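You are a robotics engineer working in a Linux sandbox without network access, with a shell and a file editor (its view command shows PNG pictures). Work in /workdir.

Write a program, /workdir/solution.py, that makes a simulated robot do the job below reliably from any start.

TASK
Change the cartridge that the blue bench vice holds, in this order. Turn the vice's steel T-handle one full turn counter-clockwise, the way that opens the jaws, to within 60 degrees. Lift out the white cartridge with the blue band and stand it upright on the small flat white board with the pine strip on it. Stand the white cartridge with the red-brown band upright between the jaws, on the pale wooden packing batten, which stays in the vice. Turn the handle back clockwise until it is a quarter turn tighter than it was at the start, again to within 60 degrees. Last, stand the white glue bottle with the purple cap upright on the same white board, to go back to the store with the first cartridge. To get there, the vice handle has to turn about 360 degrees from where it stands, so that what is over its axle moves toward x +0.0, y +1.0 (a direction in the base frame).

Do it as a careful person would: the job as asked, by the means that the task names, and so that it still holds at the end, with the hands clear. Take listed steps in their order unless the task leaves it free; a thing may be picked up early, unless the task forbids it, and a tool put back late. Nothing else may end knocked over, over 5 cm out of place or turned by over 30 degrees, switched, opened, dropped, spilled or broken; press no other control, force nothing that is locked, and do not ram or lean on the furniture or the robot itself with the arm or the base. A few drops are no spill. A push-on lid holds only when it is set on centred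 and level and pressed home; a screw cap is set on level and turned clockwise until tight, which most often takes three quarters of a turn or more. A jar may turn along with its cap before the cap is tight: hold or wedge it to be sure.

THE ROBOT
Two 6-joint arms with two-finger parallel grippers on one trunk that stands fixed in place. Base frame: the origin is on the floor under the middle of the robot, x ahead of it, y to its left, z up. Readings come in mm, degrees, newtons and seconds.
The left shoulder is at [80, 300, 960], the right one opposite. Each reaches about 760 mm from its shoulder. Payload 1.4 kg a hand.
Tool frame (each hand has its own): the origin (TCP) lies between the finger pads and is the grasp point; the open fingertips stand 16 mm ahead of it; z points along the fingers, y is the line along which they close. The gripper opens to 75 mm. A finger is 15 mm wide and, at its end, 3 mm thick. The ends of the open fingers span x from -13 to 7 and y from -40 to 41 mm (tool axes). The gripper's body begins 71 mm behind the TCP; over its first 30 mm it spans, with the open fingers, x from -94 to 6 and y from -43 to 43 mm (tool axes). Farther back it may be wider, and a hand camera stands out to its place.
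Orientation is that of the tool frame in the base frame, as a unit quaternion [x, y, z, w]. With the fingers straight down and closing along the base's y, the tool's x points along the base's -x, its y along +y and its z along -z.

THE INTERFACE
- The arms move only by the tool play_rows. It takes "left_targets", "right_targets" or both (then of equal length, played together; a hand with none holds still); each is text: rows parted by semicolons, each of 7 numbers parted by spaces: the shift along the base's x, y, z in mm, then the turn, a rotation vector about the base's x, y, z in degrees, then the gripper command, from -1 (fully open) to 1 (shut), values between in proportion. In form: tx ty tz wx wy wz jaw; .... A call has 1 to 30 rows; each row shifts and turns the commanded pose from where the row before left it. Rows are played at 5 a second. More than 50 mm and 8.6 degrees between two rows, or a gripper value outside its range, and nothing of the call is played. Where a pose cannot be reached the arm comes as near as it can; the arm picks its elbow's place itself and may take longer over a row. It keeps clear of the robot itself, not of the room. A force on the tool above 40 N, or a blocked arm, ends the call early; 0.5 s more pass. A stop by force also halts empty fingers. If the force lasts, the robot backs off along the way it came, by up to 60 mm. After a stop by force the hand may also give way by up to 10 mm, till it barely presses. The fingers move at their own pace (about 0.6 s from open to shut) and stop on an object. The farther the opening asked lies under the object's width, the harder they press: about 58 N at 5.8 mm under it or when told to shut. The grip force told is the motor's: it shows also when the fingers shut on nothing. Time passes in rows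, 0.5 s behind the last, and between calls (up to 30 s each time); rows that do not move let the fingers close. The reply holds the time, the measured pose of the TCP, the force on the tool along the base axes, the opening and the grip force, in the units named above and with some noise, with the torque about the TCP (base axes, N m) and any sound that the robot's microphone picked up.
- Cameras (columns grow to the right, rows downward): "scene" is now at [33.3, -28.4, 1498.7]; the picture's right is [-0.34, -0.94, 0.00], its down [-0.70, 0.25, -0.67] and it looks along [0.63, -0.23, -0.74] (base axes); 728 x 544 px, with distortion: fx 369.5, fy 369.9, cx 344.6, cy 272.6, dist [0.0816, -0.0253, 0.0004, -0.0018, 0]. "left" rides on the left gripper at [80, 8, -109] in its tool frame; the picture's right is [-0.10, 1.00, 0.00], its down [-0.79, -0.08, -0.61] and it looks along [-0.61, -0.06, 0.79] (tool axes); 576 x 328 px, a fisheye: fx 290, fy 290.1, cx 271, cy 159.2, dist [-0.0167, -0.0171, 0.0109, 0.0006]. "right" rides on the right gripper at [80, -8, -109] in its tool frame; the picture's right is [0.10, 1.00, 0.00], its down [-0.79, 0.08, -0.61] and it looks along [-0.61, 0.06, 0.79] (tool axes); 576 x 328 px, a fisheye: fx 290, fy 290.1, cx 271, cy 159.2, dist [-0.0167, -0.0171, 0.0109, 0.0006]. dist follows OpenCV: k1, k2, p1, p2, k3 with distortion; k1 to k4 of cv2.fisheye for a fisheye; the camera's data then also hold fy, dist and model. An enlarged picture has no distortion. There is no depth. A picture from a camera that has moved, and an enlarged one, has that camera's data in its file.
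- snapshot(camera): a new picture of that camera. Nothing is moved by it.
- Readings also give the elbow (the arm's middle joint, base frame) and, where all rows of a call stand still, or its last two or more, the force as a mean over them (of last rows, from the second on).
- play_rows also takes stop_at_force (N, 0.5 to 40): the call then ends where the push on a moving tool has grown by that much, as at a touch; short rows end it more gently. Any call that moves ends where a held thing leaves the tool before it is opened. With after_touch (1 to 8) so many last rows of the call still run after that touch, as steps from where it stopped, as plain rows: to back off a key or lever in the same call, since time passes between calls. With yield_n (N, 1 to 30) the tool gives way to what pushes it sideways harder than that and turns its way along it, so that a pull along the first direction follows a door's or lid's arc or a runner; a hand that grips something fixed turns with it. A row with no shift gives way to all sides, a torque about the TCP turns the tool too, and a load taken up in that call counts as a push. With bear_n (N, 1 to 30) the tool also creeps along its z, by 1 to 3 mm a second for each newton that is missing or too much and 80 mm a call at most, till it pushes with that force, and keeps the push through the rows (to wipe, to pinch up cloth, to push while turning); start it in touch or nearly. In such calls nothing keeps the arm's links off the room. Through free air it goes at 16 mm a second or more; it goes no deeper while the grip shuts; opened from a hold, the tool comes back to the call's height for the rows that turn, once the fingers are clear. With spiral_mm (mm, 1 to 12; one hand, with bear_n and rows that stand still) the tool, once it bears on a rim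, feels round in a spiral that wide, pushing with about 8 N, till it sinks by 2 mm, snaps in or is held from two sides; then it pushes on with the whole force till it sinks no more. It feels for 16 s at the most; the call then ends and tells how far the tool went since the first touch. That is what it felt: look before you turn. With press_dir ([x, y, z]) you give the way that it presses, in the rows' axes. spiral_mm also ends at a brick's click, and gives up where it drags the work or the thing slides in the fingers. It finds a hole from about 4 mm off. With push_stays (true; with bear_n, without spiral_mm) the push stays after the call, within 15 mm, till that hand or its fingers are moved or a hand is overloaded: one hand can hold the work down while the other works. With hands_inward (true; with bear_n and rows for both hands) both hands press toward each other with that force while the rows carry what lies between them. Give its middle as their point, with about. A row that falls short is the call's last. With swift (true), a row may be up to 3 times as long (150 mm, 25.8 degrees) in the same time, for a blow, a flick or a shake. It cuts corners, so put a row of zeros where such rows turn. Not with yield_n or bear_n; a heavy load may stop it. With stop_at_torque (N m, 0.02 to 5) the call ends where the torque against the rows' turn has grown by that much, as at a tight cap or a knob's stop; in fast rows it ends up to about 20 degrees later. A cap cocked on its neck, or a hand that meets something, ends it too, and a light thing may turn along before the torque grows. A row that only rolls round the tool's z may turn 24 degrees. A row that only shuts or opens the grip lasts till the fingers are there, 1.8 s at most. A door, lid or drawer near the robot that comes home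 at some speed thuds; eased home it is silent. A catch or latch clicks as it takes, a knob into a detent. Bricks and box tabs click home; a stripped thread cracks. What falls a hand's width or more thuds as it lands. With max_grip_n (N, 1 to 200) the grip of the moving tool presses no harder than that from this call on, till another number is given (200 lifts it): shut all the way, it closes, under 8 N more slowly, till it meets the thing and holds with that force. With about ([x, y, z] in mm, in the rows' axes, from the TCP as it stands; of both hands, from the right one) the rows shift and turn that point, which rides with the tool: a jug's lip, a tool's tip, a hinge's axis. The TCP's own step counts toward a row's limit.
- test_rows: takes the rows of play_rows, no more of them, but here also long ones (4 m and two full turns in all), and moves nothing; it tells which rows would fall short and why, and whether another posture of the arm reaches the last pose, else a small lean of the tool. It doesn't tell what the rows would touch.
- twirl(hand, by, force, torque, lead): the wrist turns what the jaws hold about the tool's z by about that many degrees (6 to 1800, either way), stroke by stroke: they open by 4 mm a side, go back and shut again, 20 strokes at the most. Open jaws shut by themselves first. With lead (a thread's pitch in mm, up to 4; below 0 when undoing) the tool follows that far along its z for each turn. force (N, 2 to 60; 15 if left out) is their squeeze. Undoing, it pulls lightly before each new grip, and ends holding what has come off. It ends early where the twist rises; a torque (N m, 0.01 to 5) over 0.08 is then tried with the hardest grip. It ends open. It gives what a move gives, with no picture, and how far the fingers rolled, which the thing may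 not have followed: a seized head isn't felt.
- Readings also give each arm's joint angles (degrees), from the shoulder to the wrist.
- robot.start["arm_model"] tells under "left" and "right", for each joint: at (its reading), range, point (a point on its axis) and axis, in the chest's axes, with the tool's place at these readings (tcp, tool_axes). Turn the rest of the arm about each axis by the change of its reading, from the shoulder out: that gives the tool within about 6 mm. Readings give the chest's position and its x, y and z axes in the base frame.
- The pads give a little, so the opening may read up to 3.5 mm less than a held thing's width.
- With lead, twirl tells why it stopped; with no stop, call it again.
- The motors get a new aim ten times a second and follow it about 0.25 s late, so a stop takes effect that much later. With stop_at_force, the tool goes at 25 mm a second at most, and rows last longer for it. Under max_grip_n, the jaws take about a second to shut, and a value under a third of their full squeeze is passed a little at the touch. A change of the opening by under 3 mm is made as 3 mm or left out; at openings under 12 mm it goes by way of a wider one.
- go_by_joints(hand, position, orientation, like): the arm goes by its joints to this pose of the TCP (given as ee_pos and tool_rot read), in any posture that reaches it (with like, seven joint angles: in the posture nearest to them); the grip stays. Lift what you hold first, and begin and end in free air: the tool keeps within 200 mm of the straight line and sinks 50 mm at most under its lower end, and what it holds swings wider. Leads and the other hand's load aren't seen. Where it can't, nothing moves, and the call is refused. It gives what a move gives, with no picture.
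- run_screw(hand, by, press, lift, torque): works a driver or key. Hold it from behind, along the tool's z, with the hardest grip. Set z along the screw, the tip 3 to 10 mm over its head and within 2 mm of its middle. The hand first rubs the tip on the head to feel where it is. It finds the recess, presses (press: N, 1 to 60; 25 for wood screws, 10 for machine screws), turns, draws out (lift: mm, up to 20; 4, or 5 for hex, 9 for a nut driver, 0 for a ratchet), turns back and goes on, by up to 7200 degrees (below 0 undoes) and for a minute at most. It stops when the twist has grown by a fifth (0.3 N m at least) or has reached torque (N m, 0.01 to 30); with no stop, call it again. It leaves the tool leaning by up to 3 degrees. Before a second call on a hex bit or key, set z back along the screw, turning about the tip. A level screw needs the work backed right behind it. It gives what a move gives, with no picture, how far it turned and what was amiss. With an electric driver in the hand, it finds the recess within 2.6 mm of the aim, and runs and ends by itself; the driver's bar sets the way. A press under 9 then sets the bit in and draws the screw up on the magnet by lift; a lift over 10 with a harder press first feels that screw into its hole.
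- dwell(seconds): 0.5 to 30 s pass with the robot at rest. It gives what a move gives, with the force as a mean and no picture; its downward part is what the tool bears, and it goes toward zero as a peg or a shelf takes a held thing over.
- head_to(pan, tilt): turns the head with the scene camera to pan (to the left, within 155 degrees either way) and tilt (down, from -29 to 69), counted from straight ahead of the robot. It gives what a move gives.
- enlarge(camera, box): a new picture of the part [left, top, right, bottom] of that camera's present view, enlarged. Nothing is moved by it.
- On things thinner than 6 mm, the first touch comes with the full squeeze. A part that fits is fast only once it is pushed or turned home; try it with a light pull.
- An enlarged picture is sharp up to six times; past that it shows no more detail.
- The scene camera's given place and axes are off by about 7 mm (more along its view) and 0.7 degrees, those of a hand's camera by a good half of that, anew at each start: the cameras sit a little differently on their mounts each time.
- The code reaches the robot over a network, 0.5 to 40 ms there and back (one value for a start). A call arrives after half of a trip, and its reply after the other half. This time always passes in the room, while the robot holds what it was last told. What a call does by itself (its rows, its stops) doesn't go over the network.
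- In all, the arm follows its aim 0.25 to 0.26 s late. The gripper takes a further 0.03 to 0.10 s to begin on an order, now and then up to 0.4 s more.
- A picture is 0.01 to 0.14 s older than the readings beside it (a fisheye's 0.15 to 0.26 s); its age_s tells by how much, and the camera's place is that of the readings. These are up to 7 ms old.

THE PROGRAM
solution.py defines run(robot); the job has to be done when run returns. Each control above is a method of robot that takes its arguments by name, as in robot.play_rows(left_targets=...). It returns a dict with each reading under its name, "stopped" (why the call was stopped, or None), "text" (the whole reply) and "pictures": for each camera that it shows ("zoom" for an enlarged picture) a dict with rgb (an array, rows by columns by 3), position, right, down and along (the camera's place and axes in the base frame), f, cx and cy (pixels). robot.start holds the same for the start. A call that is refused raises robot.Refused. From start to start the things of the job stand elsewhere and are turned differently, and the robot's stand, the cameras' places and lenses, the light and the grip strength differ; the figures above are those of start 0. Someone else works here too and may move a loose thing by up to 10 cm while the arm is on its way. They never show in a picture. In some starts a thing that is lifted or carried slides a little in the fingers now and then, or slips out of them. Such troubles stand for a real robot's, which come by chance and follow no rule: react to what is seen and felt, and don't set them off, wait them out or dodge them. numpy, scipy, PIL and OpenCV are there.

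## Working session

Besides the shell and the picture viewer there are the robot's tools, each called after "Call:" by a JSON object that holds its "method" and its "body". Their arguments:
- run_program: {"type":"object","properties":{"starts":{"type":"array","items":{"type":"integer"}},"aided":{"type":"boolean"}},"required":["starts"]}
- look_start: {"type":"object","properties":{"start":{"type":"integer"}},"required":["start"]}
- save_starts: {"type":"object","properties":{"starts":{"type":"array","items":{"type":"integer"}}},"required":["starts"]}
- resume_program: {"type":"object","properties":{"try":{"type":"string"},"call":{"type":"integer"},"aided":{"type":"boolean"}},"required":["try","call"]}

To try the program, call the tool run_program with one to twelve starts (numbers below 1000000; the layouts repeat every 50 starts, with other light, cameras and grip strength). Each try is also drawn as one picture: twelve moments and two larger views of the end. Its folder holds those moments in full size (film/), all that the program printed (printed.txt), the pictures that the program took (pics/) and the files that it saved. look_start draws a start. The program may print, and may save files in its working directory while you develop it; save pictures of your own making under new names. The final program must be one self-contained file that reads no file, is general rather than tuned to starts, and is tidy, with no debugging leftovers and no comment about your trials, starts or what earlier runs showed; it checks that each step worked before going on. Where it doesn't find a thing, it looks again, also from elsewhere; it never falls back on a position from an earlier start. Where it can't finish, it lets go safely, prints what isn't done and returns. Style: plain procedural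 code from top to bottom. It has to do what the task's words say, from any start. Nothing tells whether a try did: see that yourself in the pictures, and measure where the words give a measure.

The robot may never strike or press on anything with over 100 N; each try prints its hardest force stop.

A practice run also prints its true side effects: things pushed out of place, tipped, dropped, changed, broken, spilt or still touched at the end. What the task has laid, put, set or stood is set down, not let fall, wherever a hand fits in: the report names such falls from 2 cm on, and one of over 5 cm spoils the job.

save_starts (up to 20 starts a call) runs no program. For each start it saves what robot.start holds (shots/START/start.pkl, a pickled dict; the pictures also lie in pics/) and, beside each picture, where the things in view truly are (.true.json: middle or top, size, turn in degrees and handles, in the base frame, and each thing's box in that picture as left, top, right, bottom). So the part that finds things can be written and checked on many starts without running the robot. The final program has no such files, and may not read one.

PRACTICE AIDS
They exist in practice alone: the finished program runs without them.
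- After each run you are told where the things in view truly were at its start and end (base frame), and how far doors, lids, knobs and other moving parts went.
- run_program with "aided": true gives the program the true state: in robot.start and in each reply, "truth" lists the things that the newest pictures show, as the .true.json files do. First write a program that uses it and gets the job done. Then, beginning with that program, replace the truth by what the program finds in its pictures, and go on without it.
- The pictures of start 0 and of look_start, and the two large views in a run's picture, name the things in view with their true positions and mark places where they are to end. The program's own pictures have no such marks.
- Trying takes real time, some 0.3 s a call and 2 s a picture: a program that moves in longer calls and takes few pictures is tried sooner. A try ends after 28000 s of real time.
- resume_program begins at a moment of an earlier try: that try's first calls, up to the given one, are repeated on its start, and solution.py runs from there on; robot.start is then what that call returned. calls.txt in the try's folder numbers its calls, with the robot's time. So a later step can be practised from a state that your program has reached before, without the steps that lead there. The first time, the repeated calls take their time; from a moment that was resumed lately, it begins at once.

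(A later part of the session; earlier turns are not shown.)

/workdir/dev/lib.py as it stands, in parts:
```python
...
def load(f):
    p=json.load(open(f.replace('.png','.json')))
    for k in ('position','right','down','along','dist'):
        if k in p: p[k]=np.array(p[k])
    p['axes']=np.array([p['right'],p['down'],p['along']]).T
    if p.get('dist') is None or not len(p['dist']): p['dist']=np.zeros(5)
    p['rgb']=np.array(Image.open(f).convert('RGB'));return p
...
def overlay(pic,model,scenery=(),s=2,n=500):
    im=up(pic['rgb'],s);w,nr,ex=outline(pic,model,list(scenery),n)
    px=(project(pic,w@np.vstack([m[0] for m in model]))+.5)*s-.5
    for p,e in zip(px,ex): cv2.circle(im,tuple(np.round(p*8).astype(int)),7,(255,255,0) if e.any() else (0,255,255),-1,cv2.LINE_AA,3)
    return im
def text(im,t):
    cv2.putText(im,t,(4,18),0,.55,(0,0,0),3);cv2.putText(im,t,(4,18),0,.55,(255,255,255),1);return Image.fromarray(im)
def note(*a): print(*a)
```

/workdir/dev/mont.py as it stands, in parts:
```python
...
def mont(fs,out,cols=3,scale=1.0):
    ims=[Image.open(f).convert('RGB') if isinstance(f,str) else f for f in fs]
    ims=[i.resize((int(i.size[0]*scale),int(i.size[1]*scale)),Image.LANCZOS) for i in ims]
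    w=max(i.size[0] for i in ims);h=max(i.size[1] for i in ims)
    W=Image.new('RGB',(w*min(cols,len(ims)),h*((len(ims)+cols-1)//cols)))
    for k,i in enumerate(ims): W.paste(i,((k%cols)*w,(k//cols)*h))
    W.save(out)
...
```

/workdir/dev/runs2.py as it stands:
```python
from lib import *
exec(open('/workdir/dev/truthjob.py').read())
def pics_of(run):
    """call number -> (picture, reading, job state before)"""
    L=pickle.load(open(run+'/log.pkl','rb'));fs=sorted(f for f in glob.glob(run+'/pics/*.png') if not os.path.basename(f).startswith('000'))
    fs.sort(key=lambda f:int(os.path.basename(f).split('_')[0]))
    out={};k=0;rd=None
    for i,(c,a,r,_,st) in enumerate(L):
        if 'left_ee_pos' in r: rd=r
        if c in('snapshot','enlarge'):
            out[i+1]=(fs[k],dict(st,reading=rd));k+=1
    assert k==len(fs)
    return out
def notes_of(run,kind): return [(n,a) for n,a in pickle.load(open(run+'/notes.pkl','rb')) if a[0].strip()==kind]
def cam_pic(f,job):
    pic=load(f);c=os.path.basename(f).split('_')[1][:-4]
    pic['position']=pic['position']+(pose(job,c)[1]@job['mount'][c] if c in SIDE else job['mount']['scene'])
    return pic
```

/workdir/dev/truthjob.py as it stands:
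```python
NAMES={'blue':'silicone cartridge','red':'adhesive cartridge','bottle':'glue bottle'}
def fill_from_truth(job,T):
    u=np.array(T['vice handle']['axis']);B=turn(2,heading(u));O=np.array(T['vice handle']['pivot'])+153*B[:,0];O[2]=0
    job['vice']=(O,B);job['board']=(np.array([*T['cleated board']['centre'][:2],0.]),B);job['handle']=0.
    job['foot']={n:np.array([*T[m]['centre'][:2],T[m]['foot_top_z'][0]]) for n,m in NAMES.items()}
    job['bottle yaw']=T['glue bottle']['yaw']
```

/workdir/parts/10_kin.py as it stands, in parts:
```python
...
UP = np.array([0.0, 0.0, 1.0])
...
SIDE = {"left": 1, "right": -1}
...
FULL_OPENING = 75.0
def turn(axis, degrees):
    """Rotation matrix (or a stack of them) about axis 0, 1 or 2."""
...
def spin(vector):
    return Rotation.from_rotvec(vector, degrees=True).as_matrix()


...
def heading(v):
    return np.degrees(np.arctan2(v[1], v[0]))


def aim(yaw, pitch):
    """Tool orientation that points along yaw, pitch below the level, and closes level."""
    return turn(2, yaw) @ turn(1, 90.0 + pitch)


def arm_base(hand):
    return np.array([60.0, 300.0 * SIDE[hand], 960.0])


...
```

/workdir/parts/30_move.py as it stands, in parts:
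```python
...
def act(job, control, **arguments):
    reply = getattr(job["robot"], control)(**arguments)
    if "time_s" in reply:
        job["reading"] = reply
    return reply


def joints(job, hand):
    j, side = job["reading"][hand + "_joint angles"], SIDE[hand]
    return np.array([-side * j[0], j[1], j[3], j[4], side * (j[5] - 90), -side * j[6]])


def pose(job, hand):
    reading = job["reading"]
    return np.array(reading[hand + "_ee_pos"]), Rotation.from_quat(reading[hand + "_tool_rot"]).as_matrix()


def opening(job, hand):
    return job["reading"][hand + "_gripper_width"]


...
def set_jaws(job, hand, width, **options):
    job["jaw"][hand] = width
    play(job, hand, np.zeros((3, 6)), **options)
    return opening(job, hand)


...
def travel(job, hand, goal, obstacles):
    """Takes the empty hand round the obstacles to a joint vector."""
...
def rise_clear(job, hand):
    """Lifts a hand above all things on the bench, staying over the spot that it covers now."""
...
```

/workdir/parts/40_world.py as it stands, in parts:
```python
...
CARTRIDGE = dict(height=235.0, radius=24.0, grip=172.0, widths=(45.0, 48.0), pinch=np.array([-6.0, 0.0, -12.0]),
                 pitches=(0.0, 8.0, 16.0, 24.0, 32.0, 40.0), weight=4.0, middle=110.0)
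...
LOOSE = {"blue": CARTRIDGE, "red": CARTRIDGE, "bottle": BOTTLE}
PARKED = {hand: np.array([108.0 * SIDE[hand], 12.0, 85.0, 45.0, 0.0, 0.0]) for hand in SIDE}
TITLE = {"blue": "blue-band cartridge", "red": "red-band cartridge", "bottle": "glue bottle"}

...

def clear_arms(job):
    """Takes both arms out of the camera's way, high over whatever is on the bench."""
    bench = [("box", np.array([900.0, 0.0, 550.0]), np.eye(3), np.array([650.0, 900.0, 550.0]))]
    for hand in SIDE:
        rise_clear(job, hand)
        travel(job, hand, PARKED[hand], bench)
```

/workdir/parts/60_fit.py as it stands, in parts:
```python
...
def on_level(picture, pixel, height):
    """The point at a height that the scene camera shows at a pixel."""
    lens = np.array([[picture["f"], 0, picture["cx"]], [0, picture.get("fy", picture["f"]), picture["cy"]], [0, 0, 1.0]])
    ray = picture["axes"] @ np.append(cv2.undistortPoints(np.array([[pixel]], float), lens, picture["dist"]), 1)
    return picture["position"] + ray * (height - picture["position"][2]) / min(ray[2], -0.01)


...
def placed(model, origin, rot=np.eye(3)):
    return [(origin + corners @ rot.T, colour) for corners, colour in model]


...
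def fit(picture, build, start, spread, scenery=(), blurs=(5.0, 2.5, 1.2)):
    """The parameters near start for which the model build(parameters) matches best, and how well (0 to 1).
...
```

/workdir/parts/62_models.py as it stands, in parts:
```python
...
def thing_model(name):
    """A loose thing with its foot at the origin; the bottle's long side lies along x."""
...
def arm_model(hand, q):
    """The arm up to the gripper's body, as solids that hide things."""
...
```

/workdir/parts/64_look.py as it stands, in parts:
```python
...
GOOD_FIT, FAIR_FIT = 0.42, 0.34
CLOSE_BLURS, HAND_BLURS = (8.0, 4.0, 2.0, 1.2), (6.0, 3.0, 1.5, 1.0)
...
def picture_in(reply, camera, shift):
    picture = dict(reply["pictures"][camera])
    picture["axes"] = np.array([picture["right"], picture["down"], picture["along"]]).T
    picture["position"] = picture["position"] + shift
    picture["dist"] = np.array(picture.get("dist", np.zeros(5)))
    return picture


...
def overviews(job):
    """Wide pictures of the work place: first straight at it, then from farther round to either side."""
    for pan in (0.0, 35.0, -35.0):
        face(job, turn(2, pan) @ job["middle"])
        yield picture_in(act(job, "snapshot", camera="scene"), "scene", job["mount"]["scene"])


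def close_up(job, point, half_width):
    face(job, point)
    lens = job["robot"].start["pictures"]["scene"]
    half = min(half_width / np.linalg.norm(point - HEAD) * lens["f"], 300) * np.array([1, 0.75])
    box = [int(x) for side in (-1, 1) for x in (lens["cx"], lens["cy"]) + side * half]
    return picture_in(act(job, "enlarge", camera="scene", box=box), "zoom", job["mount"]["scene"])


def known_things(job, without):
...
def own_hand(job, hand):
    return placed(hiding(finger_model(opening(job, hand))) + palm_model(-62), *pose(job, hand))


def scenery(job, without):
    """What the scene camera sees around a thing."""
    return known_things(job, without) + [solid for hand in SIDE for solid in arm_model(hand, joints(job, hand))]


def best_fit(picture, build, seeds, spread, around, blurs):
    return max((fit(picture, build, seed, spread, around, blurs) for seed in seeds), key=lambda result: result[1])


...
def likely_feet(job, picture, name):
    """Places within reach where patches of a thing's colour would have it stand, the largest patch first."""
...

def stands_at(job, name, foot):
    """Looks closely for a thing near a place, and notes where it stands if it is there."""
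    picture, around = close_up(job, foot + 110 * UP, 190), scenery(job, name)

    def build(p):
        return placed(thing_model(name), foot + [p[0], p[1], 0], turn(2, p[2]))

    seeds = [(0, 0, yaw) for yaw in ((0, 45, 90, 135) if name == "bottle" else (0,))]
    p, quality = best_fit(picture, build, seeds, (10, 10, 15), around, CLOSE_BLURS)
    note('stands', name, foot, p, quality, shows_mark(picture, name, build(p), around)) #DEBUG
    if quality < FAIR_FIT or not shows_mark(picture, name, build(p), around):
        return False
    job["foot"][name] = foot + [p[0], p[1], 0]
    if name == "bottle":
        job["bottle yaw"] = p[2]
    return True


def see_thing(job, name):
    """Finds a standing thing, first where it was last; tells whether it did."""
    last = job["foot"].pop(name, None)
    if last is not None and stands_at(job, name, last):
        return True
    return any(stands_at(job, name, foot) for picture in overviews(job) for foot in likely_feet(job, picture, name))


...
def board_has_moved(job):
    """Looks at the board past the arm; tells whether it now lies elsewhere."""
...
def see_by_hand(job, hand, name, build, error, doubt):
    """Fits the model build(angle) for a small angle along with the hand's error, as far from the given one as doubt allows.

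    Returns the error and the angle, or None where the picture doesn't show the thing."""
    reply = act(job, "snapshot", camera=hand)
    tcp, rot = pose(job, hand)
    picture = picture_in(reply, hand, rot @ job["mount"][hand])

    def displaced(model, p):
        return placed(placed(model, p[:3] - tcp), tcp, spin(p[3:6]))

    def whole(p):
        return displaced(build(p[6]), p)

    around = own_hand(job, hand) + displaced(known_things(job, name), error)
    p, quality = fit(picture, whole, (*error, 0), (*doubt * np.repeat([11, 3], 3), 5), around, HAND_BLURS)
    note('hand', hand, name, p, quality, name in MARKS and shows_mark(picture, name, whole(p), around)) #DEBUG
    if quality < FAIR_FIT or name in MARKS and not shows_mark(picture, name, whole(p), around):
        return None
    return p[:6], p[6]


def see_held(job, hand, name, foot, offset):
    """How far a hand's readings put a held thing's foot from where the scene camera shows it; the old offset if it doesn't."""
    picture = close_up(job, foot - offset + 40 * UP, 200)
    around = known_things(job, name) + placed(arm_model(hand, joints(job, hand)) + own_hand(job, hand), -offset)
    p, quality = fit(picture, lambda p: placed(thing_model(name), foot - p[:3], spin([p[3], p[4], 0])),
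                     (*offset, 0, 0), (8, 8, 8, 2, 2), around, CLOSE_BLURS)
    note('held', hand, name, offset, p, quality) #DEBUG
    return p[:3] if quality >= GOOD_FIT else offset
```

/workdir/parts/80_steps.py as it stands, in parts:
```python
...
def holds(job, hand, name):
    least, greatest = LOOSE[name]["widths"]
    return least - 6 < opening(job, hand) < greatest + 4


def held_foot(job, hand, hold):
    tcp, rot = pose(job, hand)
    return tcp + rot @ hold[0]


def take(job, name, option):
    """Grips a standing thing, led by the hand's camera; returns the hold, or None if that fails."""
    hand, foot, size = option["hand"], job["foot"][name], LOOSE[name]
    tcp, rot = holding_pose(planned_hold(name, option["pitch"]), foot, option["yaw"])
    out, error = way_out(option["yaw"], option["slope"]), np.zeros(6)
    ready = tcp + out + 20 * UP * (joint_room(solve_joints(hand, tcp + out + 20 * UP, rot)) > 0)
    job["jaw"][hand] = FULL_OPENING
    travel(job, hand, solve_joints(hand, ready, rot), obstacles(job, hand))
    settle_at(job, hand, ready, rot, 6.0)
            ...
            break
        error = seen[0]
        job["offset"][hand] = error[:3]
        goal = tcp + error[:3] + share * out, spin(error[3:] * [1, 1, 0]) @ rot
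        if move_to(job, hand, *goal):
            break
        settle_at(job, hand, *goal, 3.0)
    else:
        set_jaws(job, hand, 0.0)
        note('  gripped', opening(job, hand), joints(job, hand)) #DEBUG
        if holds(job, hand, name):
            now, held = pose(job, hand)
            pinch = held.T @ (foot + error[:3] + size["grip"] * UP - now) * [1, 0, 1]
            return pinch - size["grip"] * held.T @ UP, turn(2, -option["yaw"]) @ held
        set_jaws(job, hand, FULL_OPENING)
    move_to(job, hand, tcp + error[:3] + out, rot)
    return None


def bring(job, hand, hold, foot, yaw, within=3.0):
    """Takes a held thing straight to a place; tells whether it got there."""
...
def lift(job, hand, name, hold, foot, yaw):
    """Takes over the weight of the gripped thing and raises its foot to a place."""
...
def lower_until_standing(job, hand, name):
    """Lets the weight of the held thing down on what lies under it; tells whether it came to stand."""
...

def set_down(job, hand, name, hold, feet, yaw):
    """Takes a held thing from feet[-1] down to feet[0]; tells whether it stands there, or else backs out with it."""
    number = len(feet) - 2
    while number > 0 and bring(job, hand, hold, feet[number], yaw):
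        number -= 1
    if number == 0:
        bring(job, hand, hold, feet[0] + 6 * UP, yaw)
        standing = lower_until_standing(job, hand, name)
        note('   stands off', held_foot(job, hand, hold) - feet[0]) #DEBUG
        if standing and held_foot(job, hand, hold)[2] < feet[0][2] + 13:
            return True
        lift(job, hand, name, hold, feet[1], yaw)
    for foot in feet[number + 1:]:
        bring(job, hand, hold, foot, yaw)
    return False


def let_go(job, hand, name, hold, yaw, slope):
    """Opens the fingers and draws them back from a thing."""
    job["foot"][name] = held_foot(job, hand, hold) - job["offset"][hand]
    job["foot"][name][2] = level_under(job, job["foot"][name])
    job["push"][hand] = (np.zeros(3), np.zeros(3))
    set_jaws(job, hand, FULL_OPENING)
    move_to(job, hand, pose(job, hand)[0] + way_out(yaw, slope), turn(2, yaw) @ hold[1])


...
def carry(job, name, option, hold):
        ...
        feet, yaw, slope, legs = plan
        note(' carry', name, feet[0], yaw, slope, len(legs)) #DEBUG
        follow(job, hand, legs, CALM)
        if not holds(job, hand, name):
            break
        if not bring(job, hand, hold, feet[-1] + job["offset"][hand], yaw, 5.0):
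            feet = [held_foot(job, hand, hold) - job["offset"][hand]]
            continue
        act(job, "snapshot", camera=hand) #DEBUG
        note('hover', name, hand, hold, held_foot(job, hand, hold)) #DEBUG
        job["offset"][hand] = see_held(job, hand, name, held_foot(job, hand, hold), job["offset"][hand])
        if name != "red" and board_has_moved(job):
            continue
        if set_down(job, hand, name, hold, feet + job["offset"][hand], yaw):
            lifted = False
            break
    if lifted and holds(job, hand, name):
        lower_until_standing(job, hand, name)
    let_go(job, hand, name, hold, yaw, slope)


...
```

View /workdir/v/a.png

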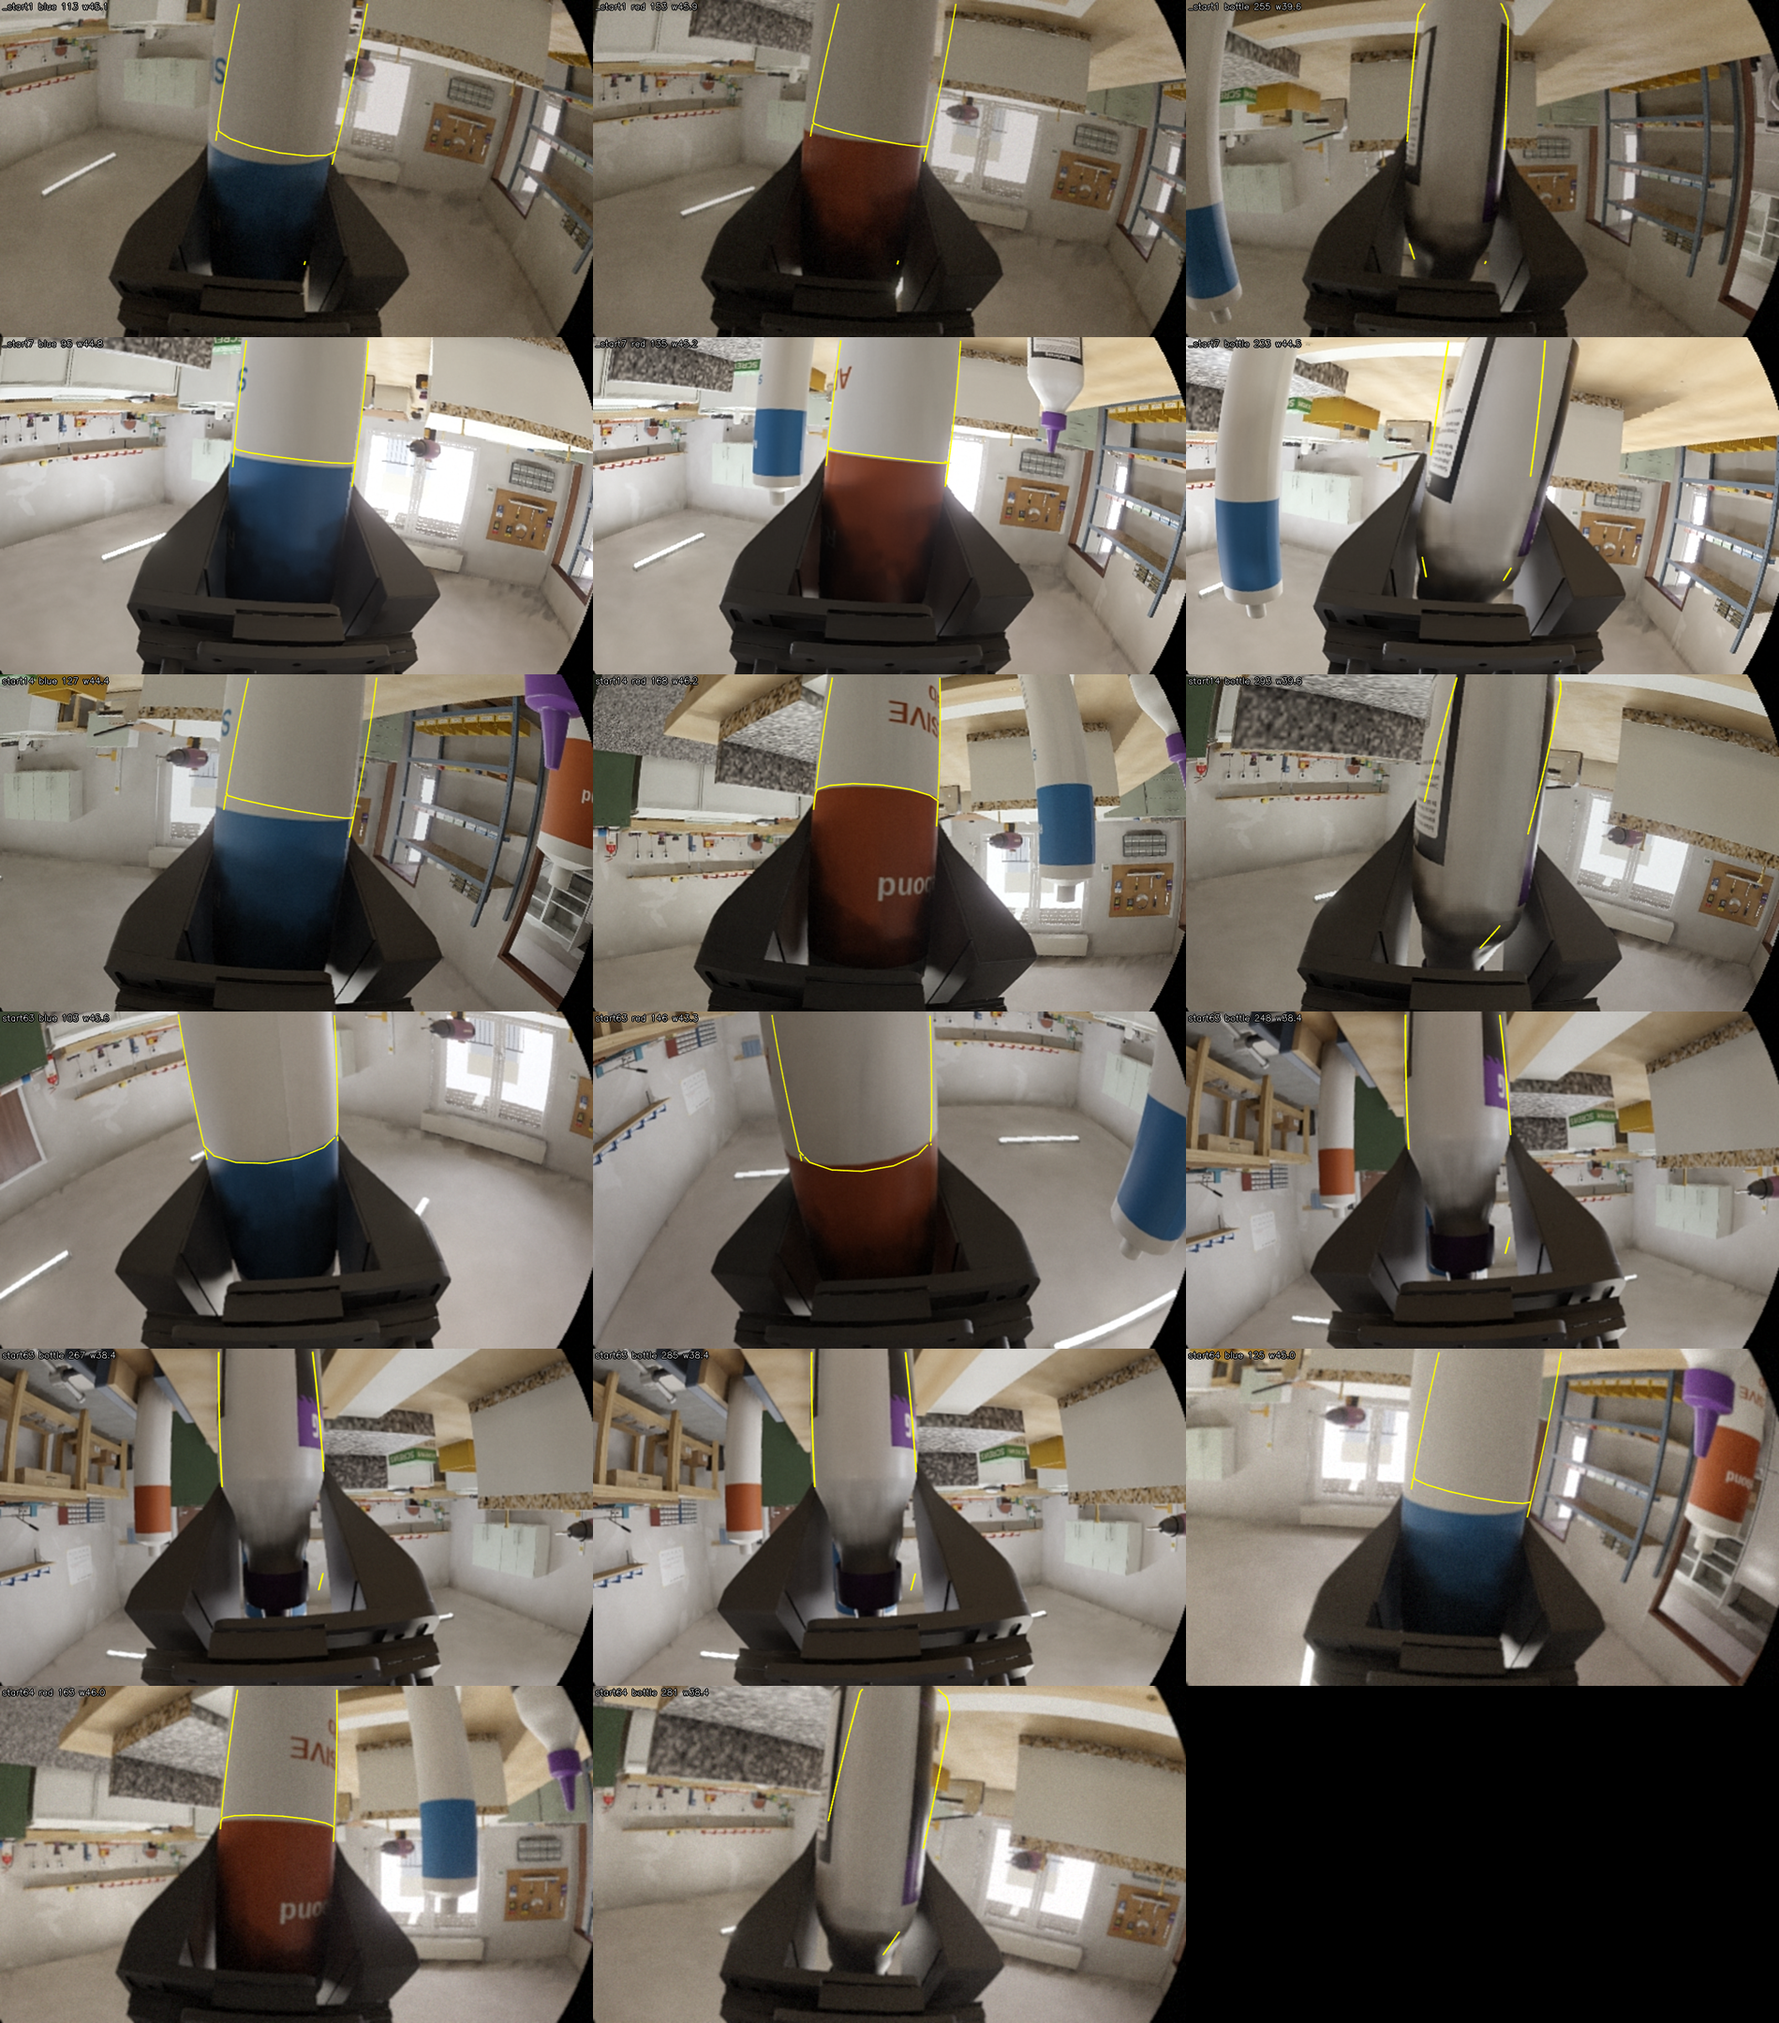

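```bash
cd /workdir; cat > dev/s6.py <<'E'
from runs2 import *
import time
ims=[]
for run in sys.argv[1:]:
    P=pics_of(run);N=pickle.load(open(run+'/notes.pkl','rb'))
    for n,a in notes_of(run,'hover'):
        _,name,hand,hold,foot=a
        opt=[x[1] for k,x in N if x[0]==name and k<n][-1]
        f,job=P[n];pic=cam_pic(f,job);tcp,rot=pose(job,hand)
        size=LOOSE[name]
        frame=rot@aim(0,opt['pitch']).T
        grip=tcp+rot@(hold[0]+size['grip']*hold[1].T@UP)
        base=0 if opening(job,hand)<55 else 90
        def build(p):
            m=placed(thing_model(name),-(size['grip']+p[0])*UP,turn(2,base+p[5]))
            return placed(placed(m,np.array([p[1],p[2],0]),spin([p[3],p[4],0])),grip,frame)
        t=time.time()
        res=[fit(pic,build,(s,0,0,0,0,0),(7,3,1.5,1.5,3,8),own_hand(job,hand),HAND_BLURS) for s in (0,14,28)]
        p,q=max(res,key=lambda r:r[1])
        print(run[-7:],name,n,p,'%.2f'%q,[(round(r[0][0]),round(r[1],2)) for r in res],'%.1f'%(time.time()-t))
        im=overlay(pic,build(p),own_hand(job,hand))
        im=text(im,'%s %s %d w%.1f'%(run[-7:],name,n,opening(job,hand)))
        ims.append(im)
mont(ims,'v/a.png',4,0.42)
E
python3 dev/s6.py runs/012_start{1,7,14,63,64}
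```

```text
_start1 blue 113 [-1.5 -1.6 -0.5  0.3  0.9 -4.9] 0.45 [(-2, 0.45), (-2, 0.45), (30, 0.06)] 0.6
_start1 red 153 [ 0.5  0.8 -0.9  1.1  1.8  0.5] 0.43 [(0, 0.43), (0, 0.43), (11, 0.11)] 0.6
_start1 bottle 255 [-7.3 17.  -2.1  1.2 -2.5  3.3] 0.43 [(-7, 0.43), (18, 0.35), (19, 0.32)] 0.6
_start7 blue 95 [-1.2 -1.  -0.9  0.8  1.8 -5.5] 0.46 [(-1, 0.46), (-1, 0.46), (-1, 0.46)] 0.5
_start7 red 135 [-1.5 -1.2 -0.8  1.7 -4.8 19.3] 0.50 [(0, 0.45), (0, 0.45), (-2, 0.5)] 0.5
_start7 bottle 233 [  7.8   6.1   1.    8.9   3.8 -14.2] 0.46 [(8, 0.46), (10, 0.32), (20, 0.42)] 0.9
start14 blue 127 [-0.5 -3.6  0.1 -0.2  1.3 -4.1] 0.52 [(0, 0.52), (-2, 0.46), (21, 0.06)] 0.5
start14 red 168 [ 0.6  1.1  0.4 -0.7  2.3  7.1] 0.54 [(1, 0.54), (1, 0.53), (31, 0.17)] 0.5
start14 bottle 293 [ 12.4   2.9   0.    1.    0.6 -13.5] 0.32 [(12, 0.32), (23, 0.3), (22, 0.28)] 0.6
start63 blue 103 [-0.7 -1.5  0.3 -0.2  0.8  0.7] 0.52 [(-1, 0.51), (-1, 0.52), (9, 0.15)] 0.5
start63 red 146 [  6.8 -13.3   0.1   0.4   2.2  -0.2] 0.53 [(1, 0.37), (6, 0.51), (7, 0.53)] 0.5
start63 bottle 248 [26.8  2.3 -1.7  3.4 -1.8 -6.3] 0.37 [(6, 0.34), (8, 0.33), (27, 0.37)] 0.7
start63 bottle 267 [-1.3  3.2 -0.7  3.3  0.1 -4.5] 0.43 [(-1, 0.43), (3, 0.41), (27, 0.35)] 0.7
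start63 bottle 285 [ 9.9  0.5  1.5  3.6 -6.6  8.8] 0.38 [(-3, 0.38), (10, 0.38), (27, 0.37)] 0.6
start64 blue 125 [-3.5 -2.9 -0.1  0.4  3.  -3. ] 0.51 [(-4, 0.5), (-3, 0.51), (13, 0.16)] 0.5
start64 red 163 [-0.3 -0.1  0.1 -0.9  3.3  0.3] 0.47 [(-1, 0.47), (0, 0.46), (0, 0.47)] 0.5
start64 bottle 281 [ 3.2 12.4 -0.9  0.2 -9.3 -2.8] 0.39 [(3, 0.39), (20, 0.39), (21, 0.36)] 0.6
```

View /workdir/v/a.png

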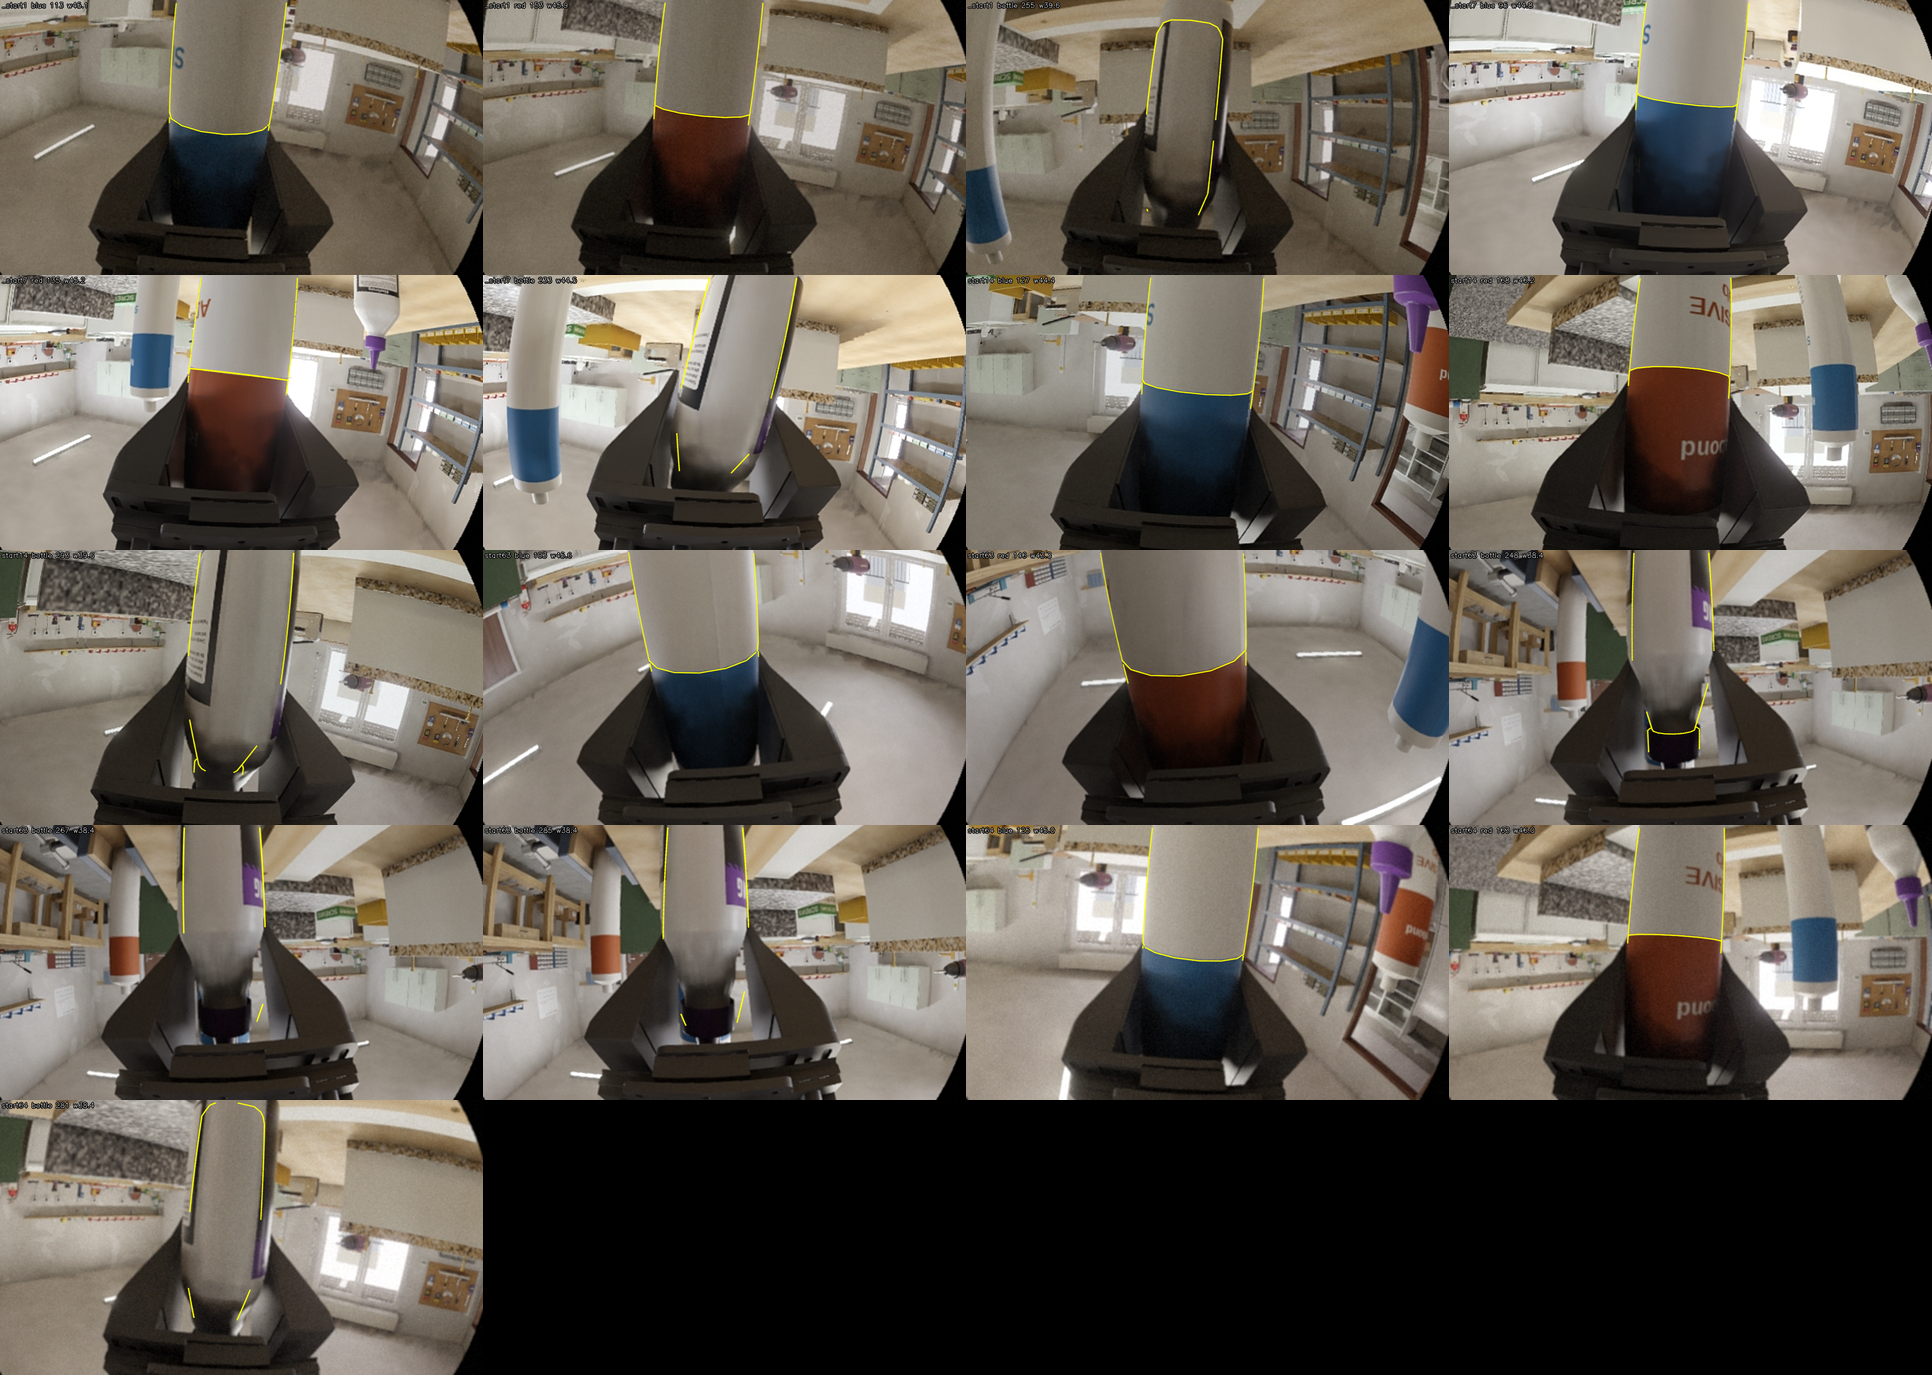

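```bash
cd /workdir; python3 - <<'E'
import re
def sub(path,a,b):
    s=open(path).read(); assert s.count(a)==1,(path,a,s.count(a)); open(path,'w').write(s.replace(a,b))
L='parts/64_look.py';S='parts/80_steps.py';W='parts/40_world.py';F='parts/60_fit.py'
# --- hand lookouts
sub(W,'''def clear_arms(job):
    """Takes both arms out of the camera's way, high over whatever is on the bench."""
    bench = [("box", np.array([900.0, 0.0, 550.0]), np.eye(3), np.array([650.0, 900.0, 550.0]))]
    for hand in SIDE:
        rise_clear(job, hand)
        travel(job, hand, PARKED[hand], bench)''','''def clear_arms(job):
    """Takes both arms out of the camera's way, high over whatever is on the bench."""
    for hand in SIDE:
        rise_clear(job, hand)
        travel(job, hand, PARKED[hand], [WORK_SPACE])''')
sub(W,'''TITLE = {''','''WORK_SPACE = ("box", np.array([900.0, 0.0, 550.0]), np.eye(3), np.array([650.0, 900.0, 550.0]))
TITLE = {''')
sub(F,'''    """The point at a height that the scene camera shows at a pixel."""
    lens = np.array([[picture["f"], 0, picture["cx"]], [0, picture.get("fy", picture["f"]), picture["cy"]], [0, 0, 1.0]])
    ray = picture["axes"] @ np.append(cv2.undistortPoints(np.array([[pixel]], float), lens, picture["dist"]), 1)
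''','''    """The point at a height that a picture shows at a pixel."""
    lens = np.array([[picture["f"], 0, picture["cx"]], [0, picture.get("fy", picture["f"]), picture["cy"]], [0, 0, 1.0]])
    undistort = cv2.fisheye.undistortPoints if picture.get("model") == "fisheye" else cv2.undistortPoints
    ray = picture["axes"] @ np.append(undistort(np.array([[pixel]], float), lens, picture["dist"]), 1)
''')
sub(L,'''def close_up(job, point, half_width):''','''def views_by_hand(job):
    """Pictures of the work place from each hand in turn, held high; their places are set right by the vice, if that is known."""
    for hand in SIDE:
        lookout = np.array([heading(job["middle"] - arm_base(hand)), -20.0, 80.0, 85.0, 0.0, 0.0])
        job["jaw"][hand] = FULL_OPENING
        travel(job, hand, lookout, [WORK_SPACE])
        picture, tcp = hand_picture(job, hand), pose(job, hand)[0]
        seen = "vice" in job and see_by_hand(job, hand, None, lambda angle: known_things(job, None)[2:], np.zeros(6), 1.0)
        if seen:
            back = spin(-seen[0][3:])
            picture.update(position=back @ (picture["position"] - tcp) + tcp - seen[0][:3], axes=back @ picture["axes"])
        travel(job, hand, PARKED[hand], [WORK_SPACE])
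        yield picture


def hand_picture(job, hand):
    return picture_in(act(job, "snapshot", camera=hand), hand, pose(job, hand)[1] @ job["mount"][hand])


def close_up(job, point, half_width):''')
sub(L,'''def stands_at(job, name, foot):
    """Looks closely for a thing near a place, and notes where it stands if it is there."""
    picture, around = close_up(job, foot + 110 * UP, 190), scenery(job, name)
''','''def stands_at(job, name, foot, picture=None):
    """Looks for a thing near a place, in the given picture or a new close one, and notes where it stands if it is there."""
    picture, around = picture or close_up(job, foot + 110 * UP, 190), scenery(job, name)
''')
sub(L,'''    """Finds a standing thing, first where it was last; tells whether it did."""
    last = job["foot"].pop(name, None)
    if last is not None and stands_at(job, name, last):
        return True
    return any(stands_at(job, name, foot) for picture in overviews(job) for foot in likely_feet(job, picture, name))
''','''    """Finds a standing thing: first where it was last, then anywhere, then with the hands' cameras; tells whether it did."""
    last = job["foot"].pop(name, None)
    if last is not None and stands_at(job, name, last):
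        return True
    if any(stands_at(job, name, foot) for picture in overviews(job) for foot in likely_feet(job, picture, name)):
        return True
    return any(stands_at(job, name, foot) or "vice" in job and stands_at(job, name, foot, picture)
               for picture in views_by_hand(job) for foot in likely_feet(job, picture, name))
''')
sub(L,'''    reply = act(job, "snapshot", camera=hand)
    tcp, rot = pose(job, hand)
    picture = picture_in(reply, hand, rot @ job["mount"][hand])

    def displaced''','''    picture, tcp = hand_picture(job, hand), pose(job, hand)[0]

    def displaced''')
s=open(L).read();i=s.index('def see_held(');s=s[:i]+'''def see_slide(job, hand, name, hold, pitch):
    """The hold of a cartridge, set right by how far the hand's camera shows it slid in the fingers."""
    picture, (tcp, rot) = hand_picture(job, hand), pose(job, hand)
    upright, grip = rot @ aim(0.0, pitch).T, CARTRIDGE["grip"]
    hanging = placed(thing_model(name), -grip * UP)

    def build(p):
        return placed(placed(hanging, p[:3], spin([p[3], p[4], 0])), tcp + rot @ CARTRIDGE["pinch"], upright)

    seeds = [(ahead, 0, up, 0, 0) for ahead, up in ((0, 0), (-14, -7), (14, -7), (0, -22))]
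    p, quality = best_fit(picture, build, seeds, (6, 1.5, 7, 1.5, 2), own_hand(job, hand), HAND_BLURS)
    note('slide', name, p, quality) #DEBUG
    if quality < GOOD_FIT:
        return hold
    return CARTRIDGE["pinch"] + hold[1].T @ (p[:3] * [1, 0, 1] - grip * UP), hold[1]


def see_held(job, hand, name, foot, yaw):
    """Notes how far a hand's readings put a held thing's foot from where the scene camera shows it.

    Returns the line of sight, along which that stays in doubt, as a step of 1 mm up; None if the thing isn't seen."""
    offset, across = job["offset"][hand], opening(job, hand) > 58
    picture = close_up(job, foot - offset + 40 * UP, 200)
    around = known_things(job, name) + placed(arm_model(hand, joints(job, hand)) + own_hand(job, hand), -offset)
    model = placed(thing_model(name), np.zeros(3), turn(2, yaw + 90 * across))
    p, quality = fit(picture, lambda p: placed(model, foot - p[:3], spin([p[3], p[4], 0])),
                     (*offset, 0, 0), (8, 8, 6, 2, 2), around, CLOSE_BLURS)
    note('held', hand, name, offset, p, quality) #DEBUG
    if quality < GOOD_FIT:
        return None
    job["offset"][hand], sight = p[:3], picture["position"] - foot
    return sight / sight[2]
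'''
open(L,'w').write(s)

# --- steps
sub(S,'''def take(job, name, option):''','''def grip(job, hand, name):
    """Shuts the fingers on a standing thing, anew while that turns it straighter between them."""
    width = set_jaws(job, hand, 0.0)
    for _ in range(4):
        if not holds(job, hand, name) or width < LOOSE[name]["widths"][0] + 1.5:
            break
        set_jaws(job, hand, min(width + 12, FULL_OPENING))
        before, width = width, set_jaws(job, hand, 0.0)
        note('  again', before, width) #DEBUG
        if width > before - 0.5:
            break
    return holds(job, hand, name)


def take(job, name, option):''')
sub(S,'''        set_jaws(job, hand, 0.0)
        note('  gripped', opening(job, hand), joints(job, hand)) #DEBUG
        if holds(job, hand, name):
''','''        if grip(job, hand, name):
            note('  gripped', opening(job, hand), joints(job, hand), option["yaw"], job["bottle yaw"]) #DEBUG
''')
s=open(S).read();i=s.index('def set_down(');j=s.index('def let_go(')
s=s[:i]+'''def set_down(job, hand, name, hold, feet, yaw, sight):
    """Takes a held thing from feet[-1] down to feet[0]; tells whether it stands there, or else backs out with it.

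    The height at which it touches sets the hand's offset right, along the line of sight if the thing was seen."""
    offset, number = job["offset"][hand], len(feet) - 2
    while number > 0 and bring(job, hand, hold, feet[number] + offset, yaw):
        number -= 1
    for tolerance in (6.0, 9.0, 12.0) if number == 0 else ():
        bring(job, hand, hold, feet[0] + offset + 4 * UP, yaw)
        standing = lower_until_standing(job, hand, name)
        miss = held_foot(job, hand, hold) - feet[0] - offset
        note('   stands off', miss) #DEBUG
        if standing and np.linalg.norm(miss) < tolerance:
            job["offset"][hand] = offset
            return True
        offset = offset + miss[2] * (UP if sight is None or name == "red" else sight)
        lift(job, hand, name, hold, feet[0] + offset + 12 * UP, yaw)
        if not standing or sight is None and offset[2] > job["offset"][hand][2] + 13:
            break
    for foot in feet[number + 1:]:
        bring(job, hand, hold, foot + offset, yaw)
    return False


'''+s[j:]
open(S,'w').write(s)
sub(S,'''        act(job, "snapshot", camera=hand) #DEBUG
        note('hover', name, hand, hold, held_foot(job, hand, hold)) #DEBUG
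        job["offset"][hand] = see_held(job, hand, name, held_foot(job, hand, hold), job["offset"][hand])
        if name != "red" and board_has_moved(job):
            continue
        if set_down(job, hand, name, hold, feet + job["offset"][hand], yaw):
            lifted = False
            break
''','''        if name != "bottle":
            hold = see_slide(job, hand, name, hold, option["pitch"])
        else: act(job, "snapshot", camera=hand) #DEBUG
        note('hover', name, hand, hold, held_foot(job, hand, hold)) #DEBUG
        sight = see_held(job, hand, name, held_foot(job, hand, hold), yaw)
        if name != "red" and board_has_moved(job):
            continue
        if set_down(job, hand, name, hold, feet, yaw, sight):
            lifted = False
            break
        spots = spots[1:] + spots[:1]
''')
E
sed -n '/^def carry(/,/^def in_place/p' parts/80_steps.py
```

```text
def carry(job, name, option, hold):
    """Takes the gripped thing to its goal and lets go of it there; if it won't stand there, where it came from."""
    hand, yaw, slope, feet = option["hand"], option["yaw"], option["slope"], lift_feet(job["foot"].pop(name))
    home, lifted = goal_feet(job, "red", 1) if name == "blue" else feet, False
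    spots = sorted(spots_for(name), key=lambda spot: abs(spot - option["spot"]))
    for attempt in range(5):
        places = [goal_feet(job, name, spot) for spot in spots if attempt < 4] + [home] * lifted
        plan = plan_carry(job, hand, name, hold, np.append(feet[-1], yaw), places)
        if plan is None:
            break
        if not lifted:
            lift(job, hand, name, hold, feet[-1] + job["offset"][hand], yaw)
            lifted = True
        if not holds(job, hand, name):
            break
        feet, yaw, slope, legs = plan
        note(' carry', name, feet[0], yaw, slope, len(legs)) #DEBUG
        follow(job, hand, legs, CALM)
        if not holds(job, hand, name):
            break
        if not bring(job, hand, hold, feet[-1] + job["offset"][hand], yaw, 5.0):
            feet = [held_foot(job, hand, hold) - job["offset"][hand]]
            continue
        if name != "bottle":
            hold = see_slide(job, hand, name, hold, option["pitch"])
        else: act(job, "snapshot", camera=hand) #DEBUG
        note('hover', name, hand, hold, held_foot(job, hand, hold)) #DEBUG
        sight = see_held(job, hand, name, held_foot(job, hand, hold), yaw)
        if name != "red" and board_has_moved(job):
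            continue
        if set_down(job, hand, name, hold, feet, yaw, sight):
            lifted = False
            break
        spots = spots[1:] + spots[:1]
    if lifted and holds(job, hand, name):
        lower_until_standing(job, hand, name)
    let_go(job, hand, name, hold, yaw, slope)


def in_place(job, name):
```

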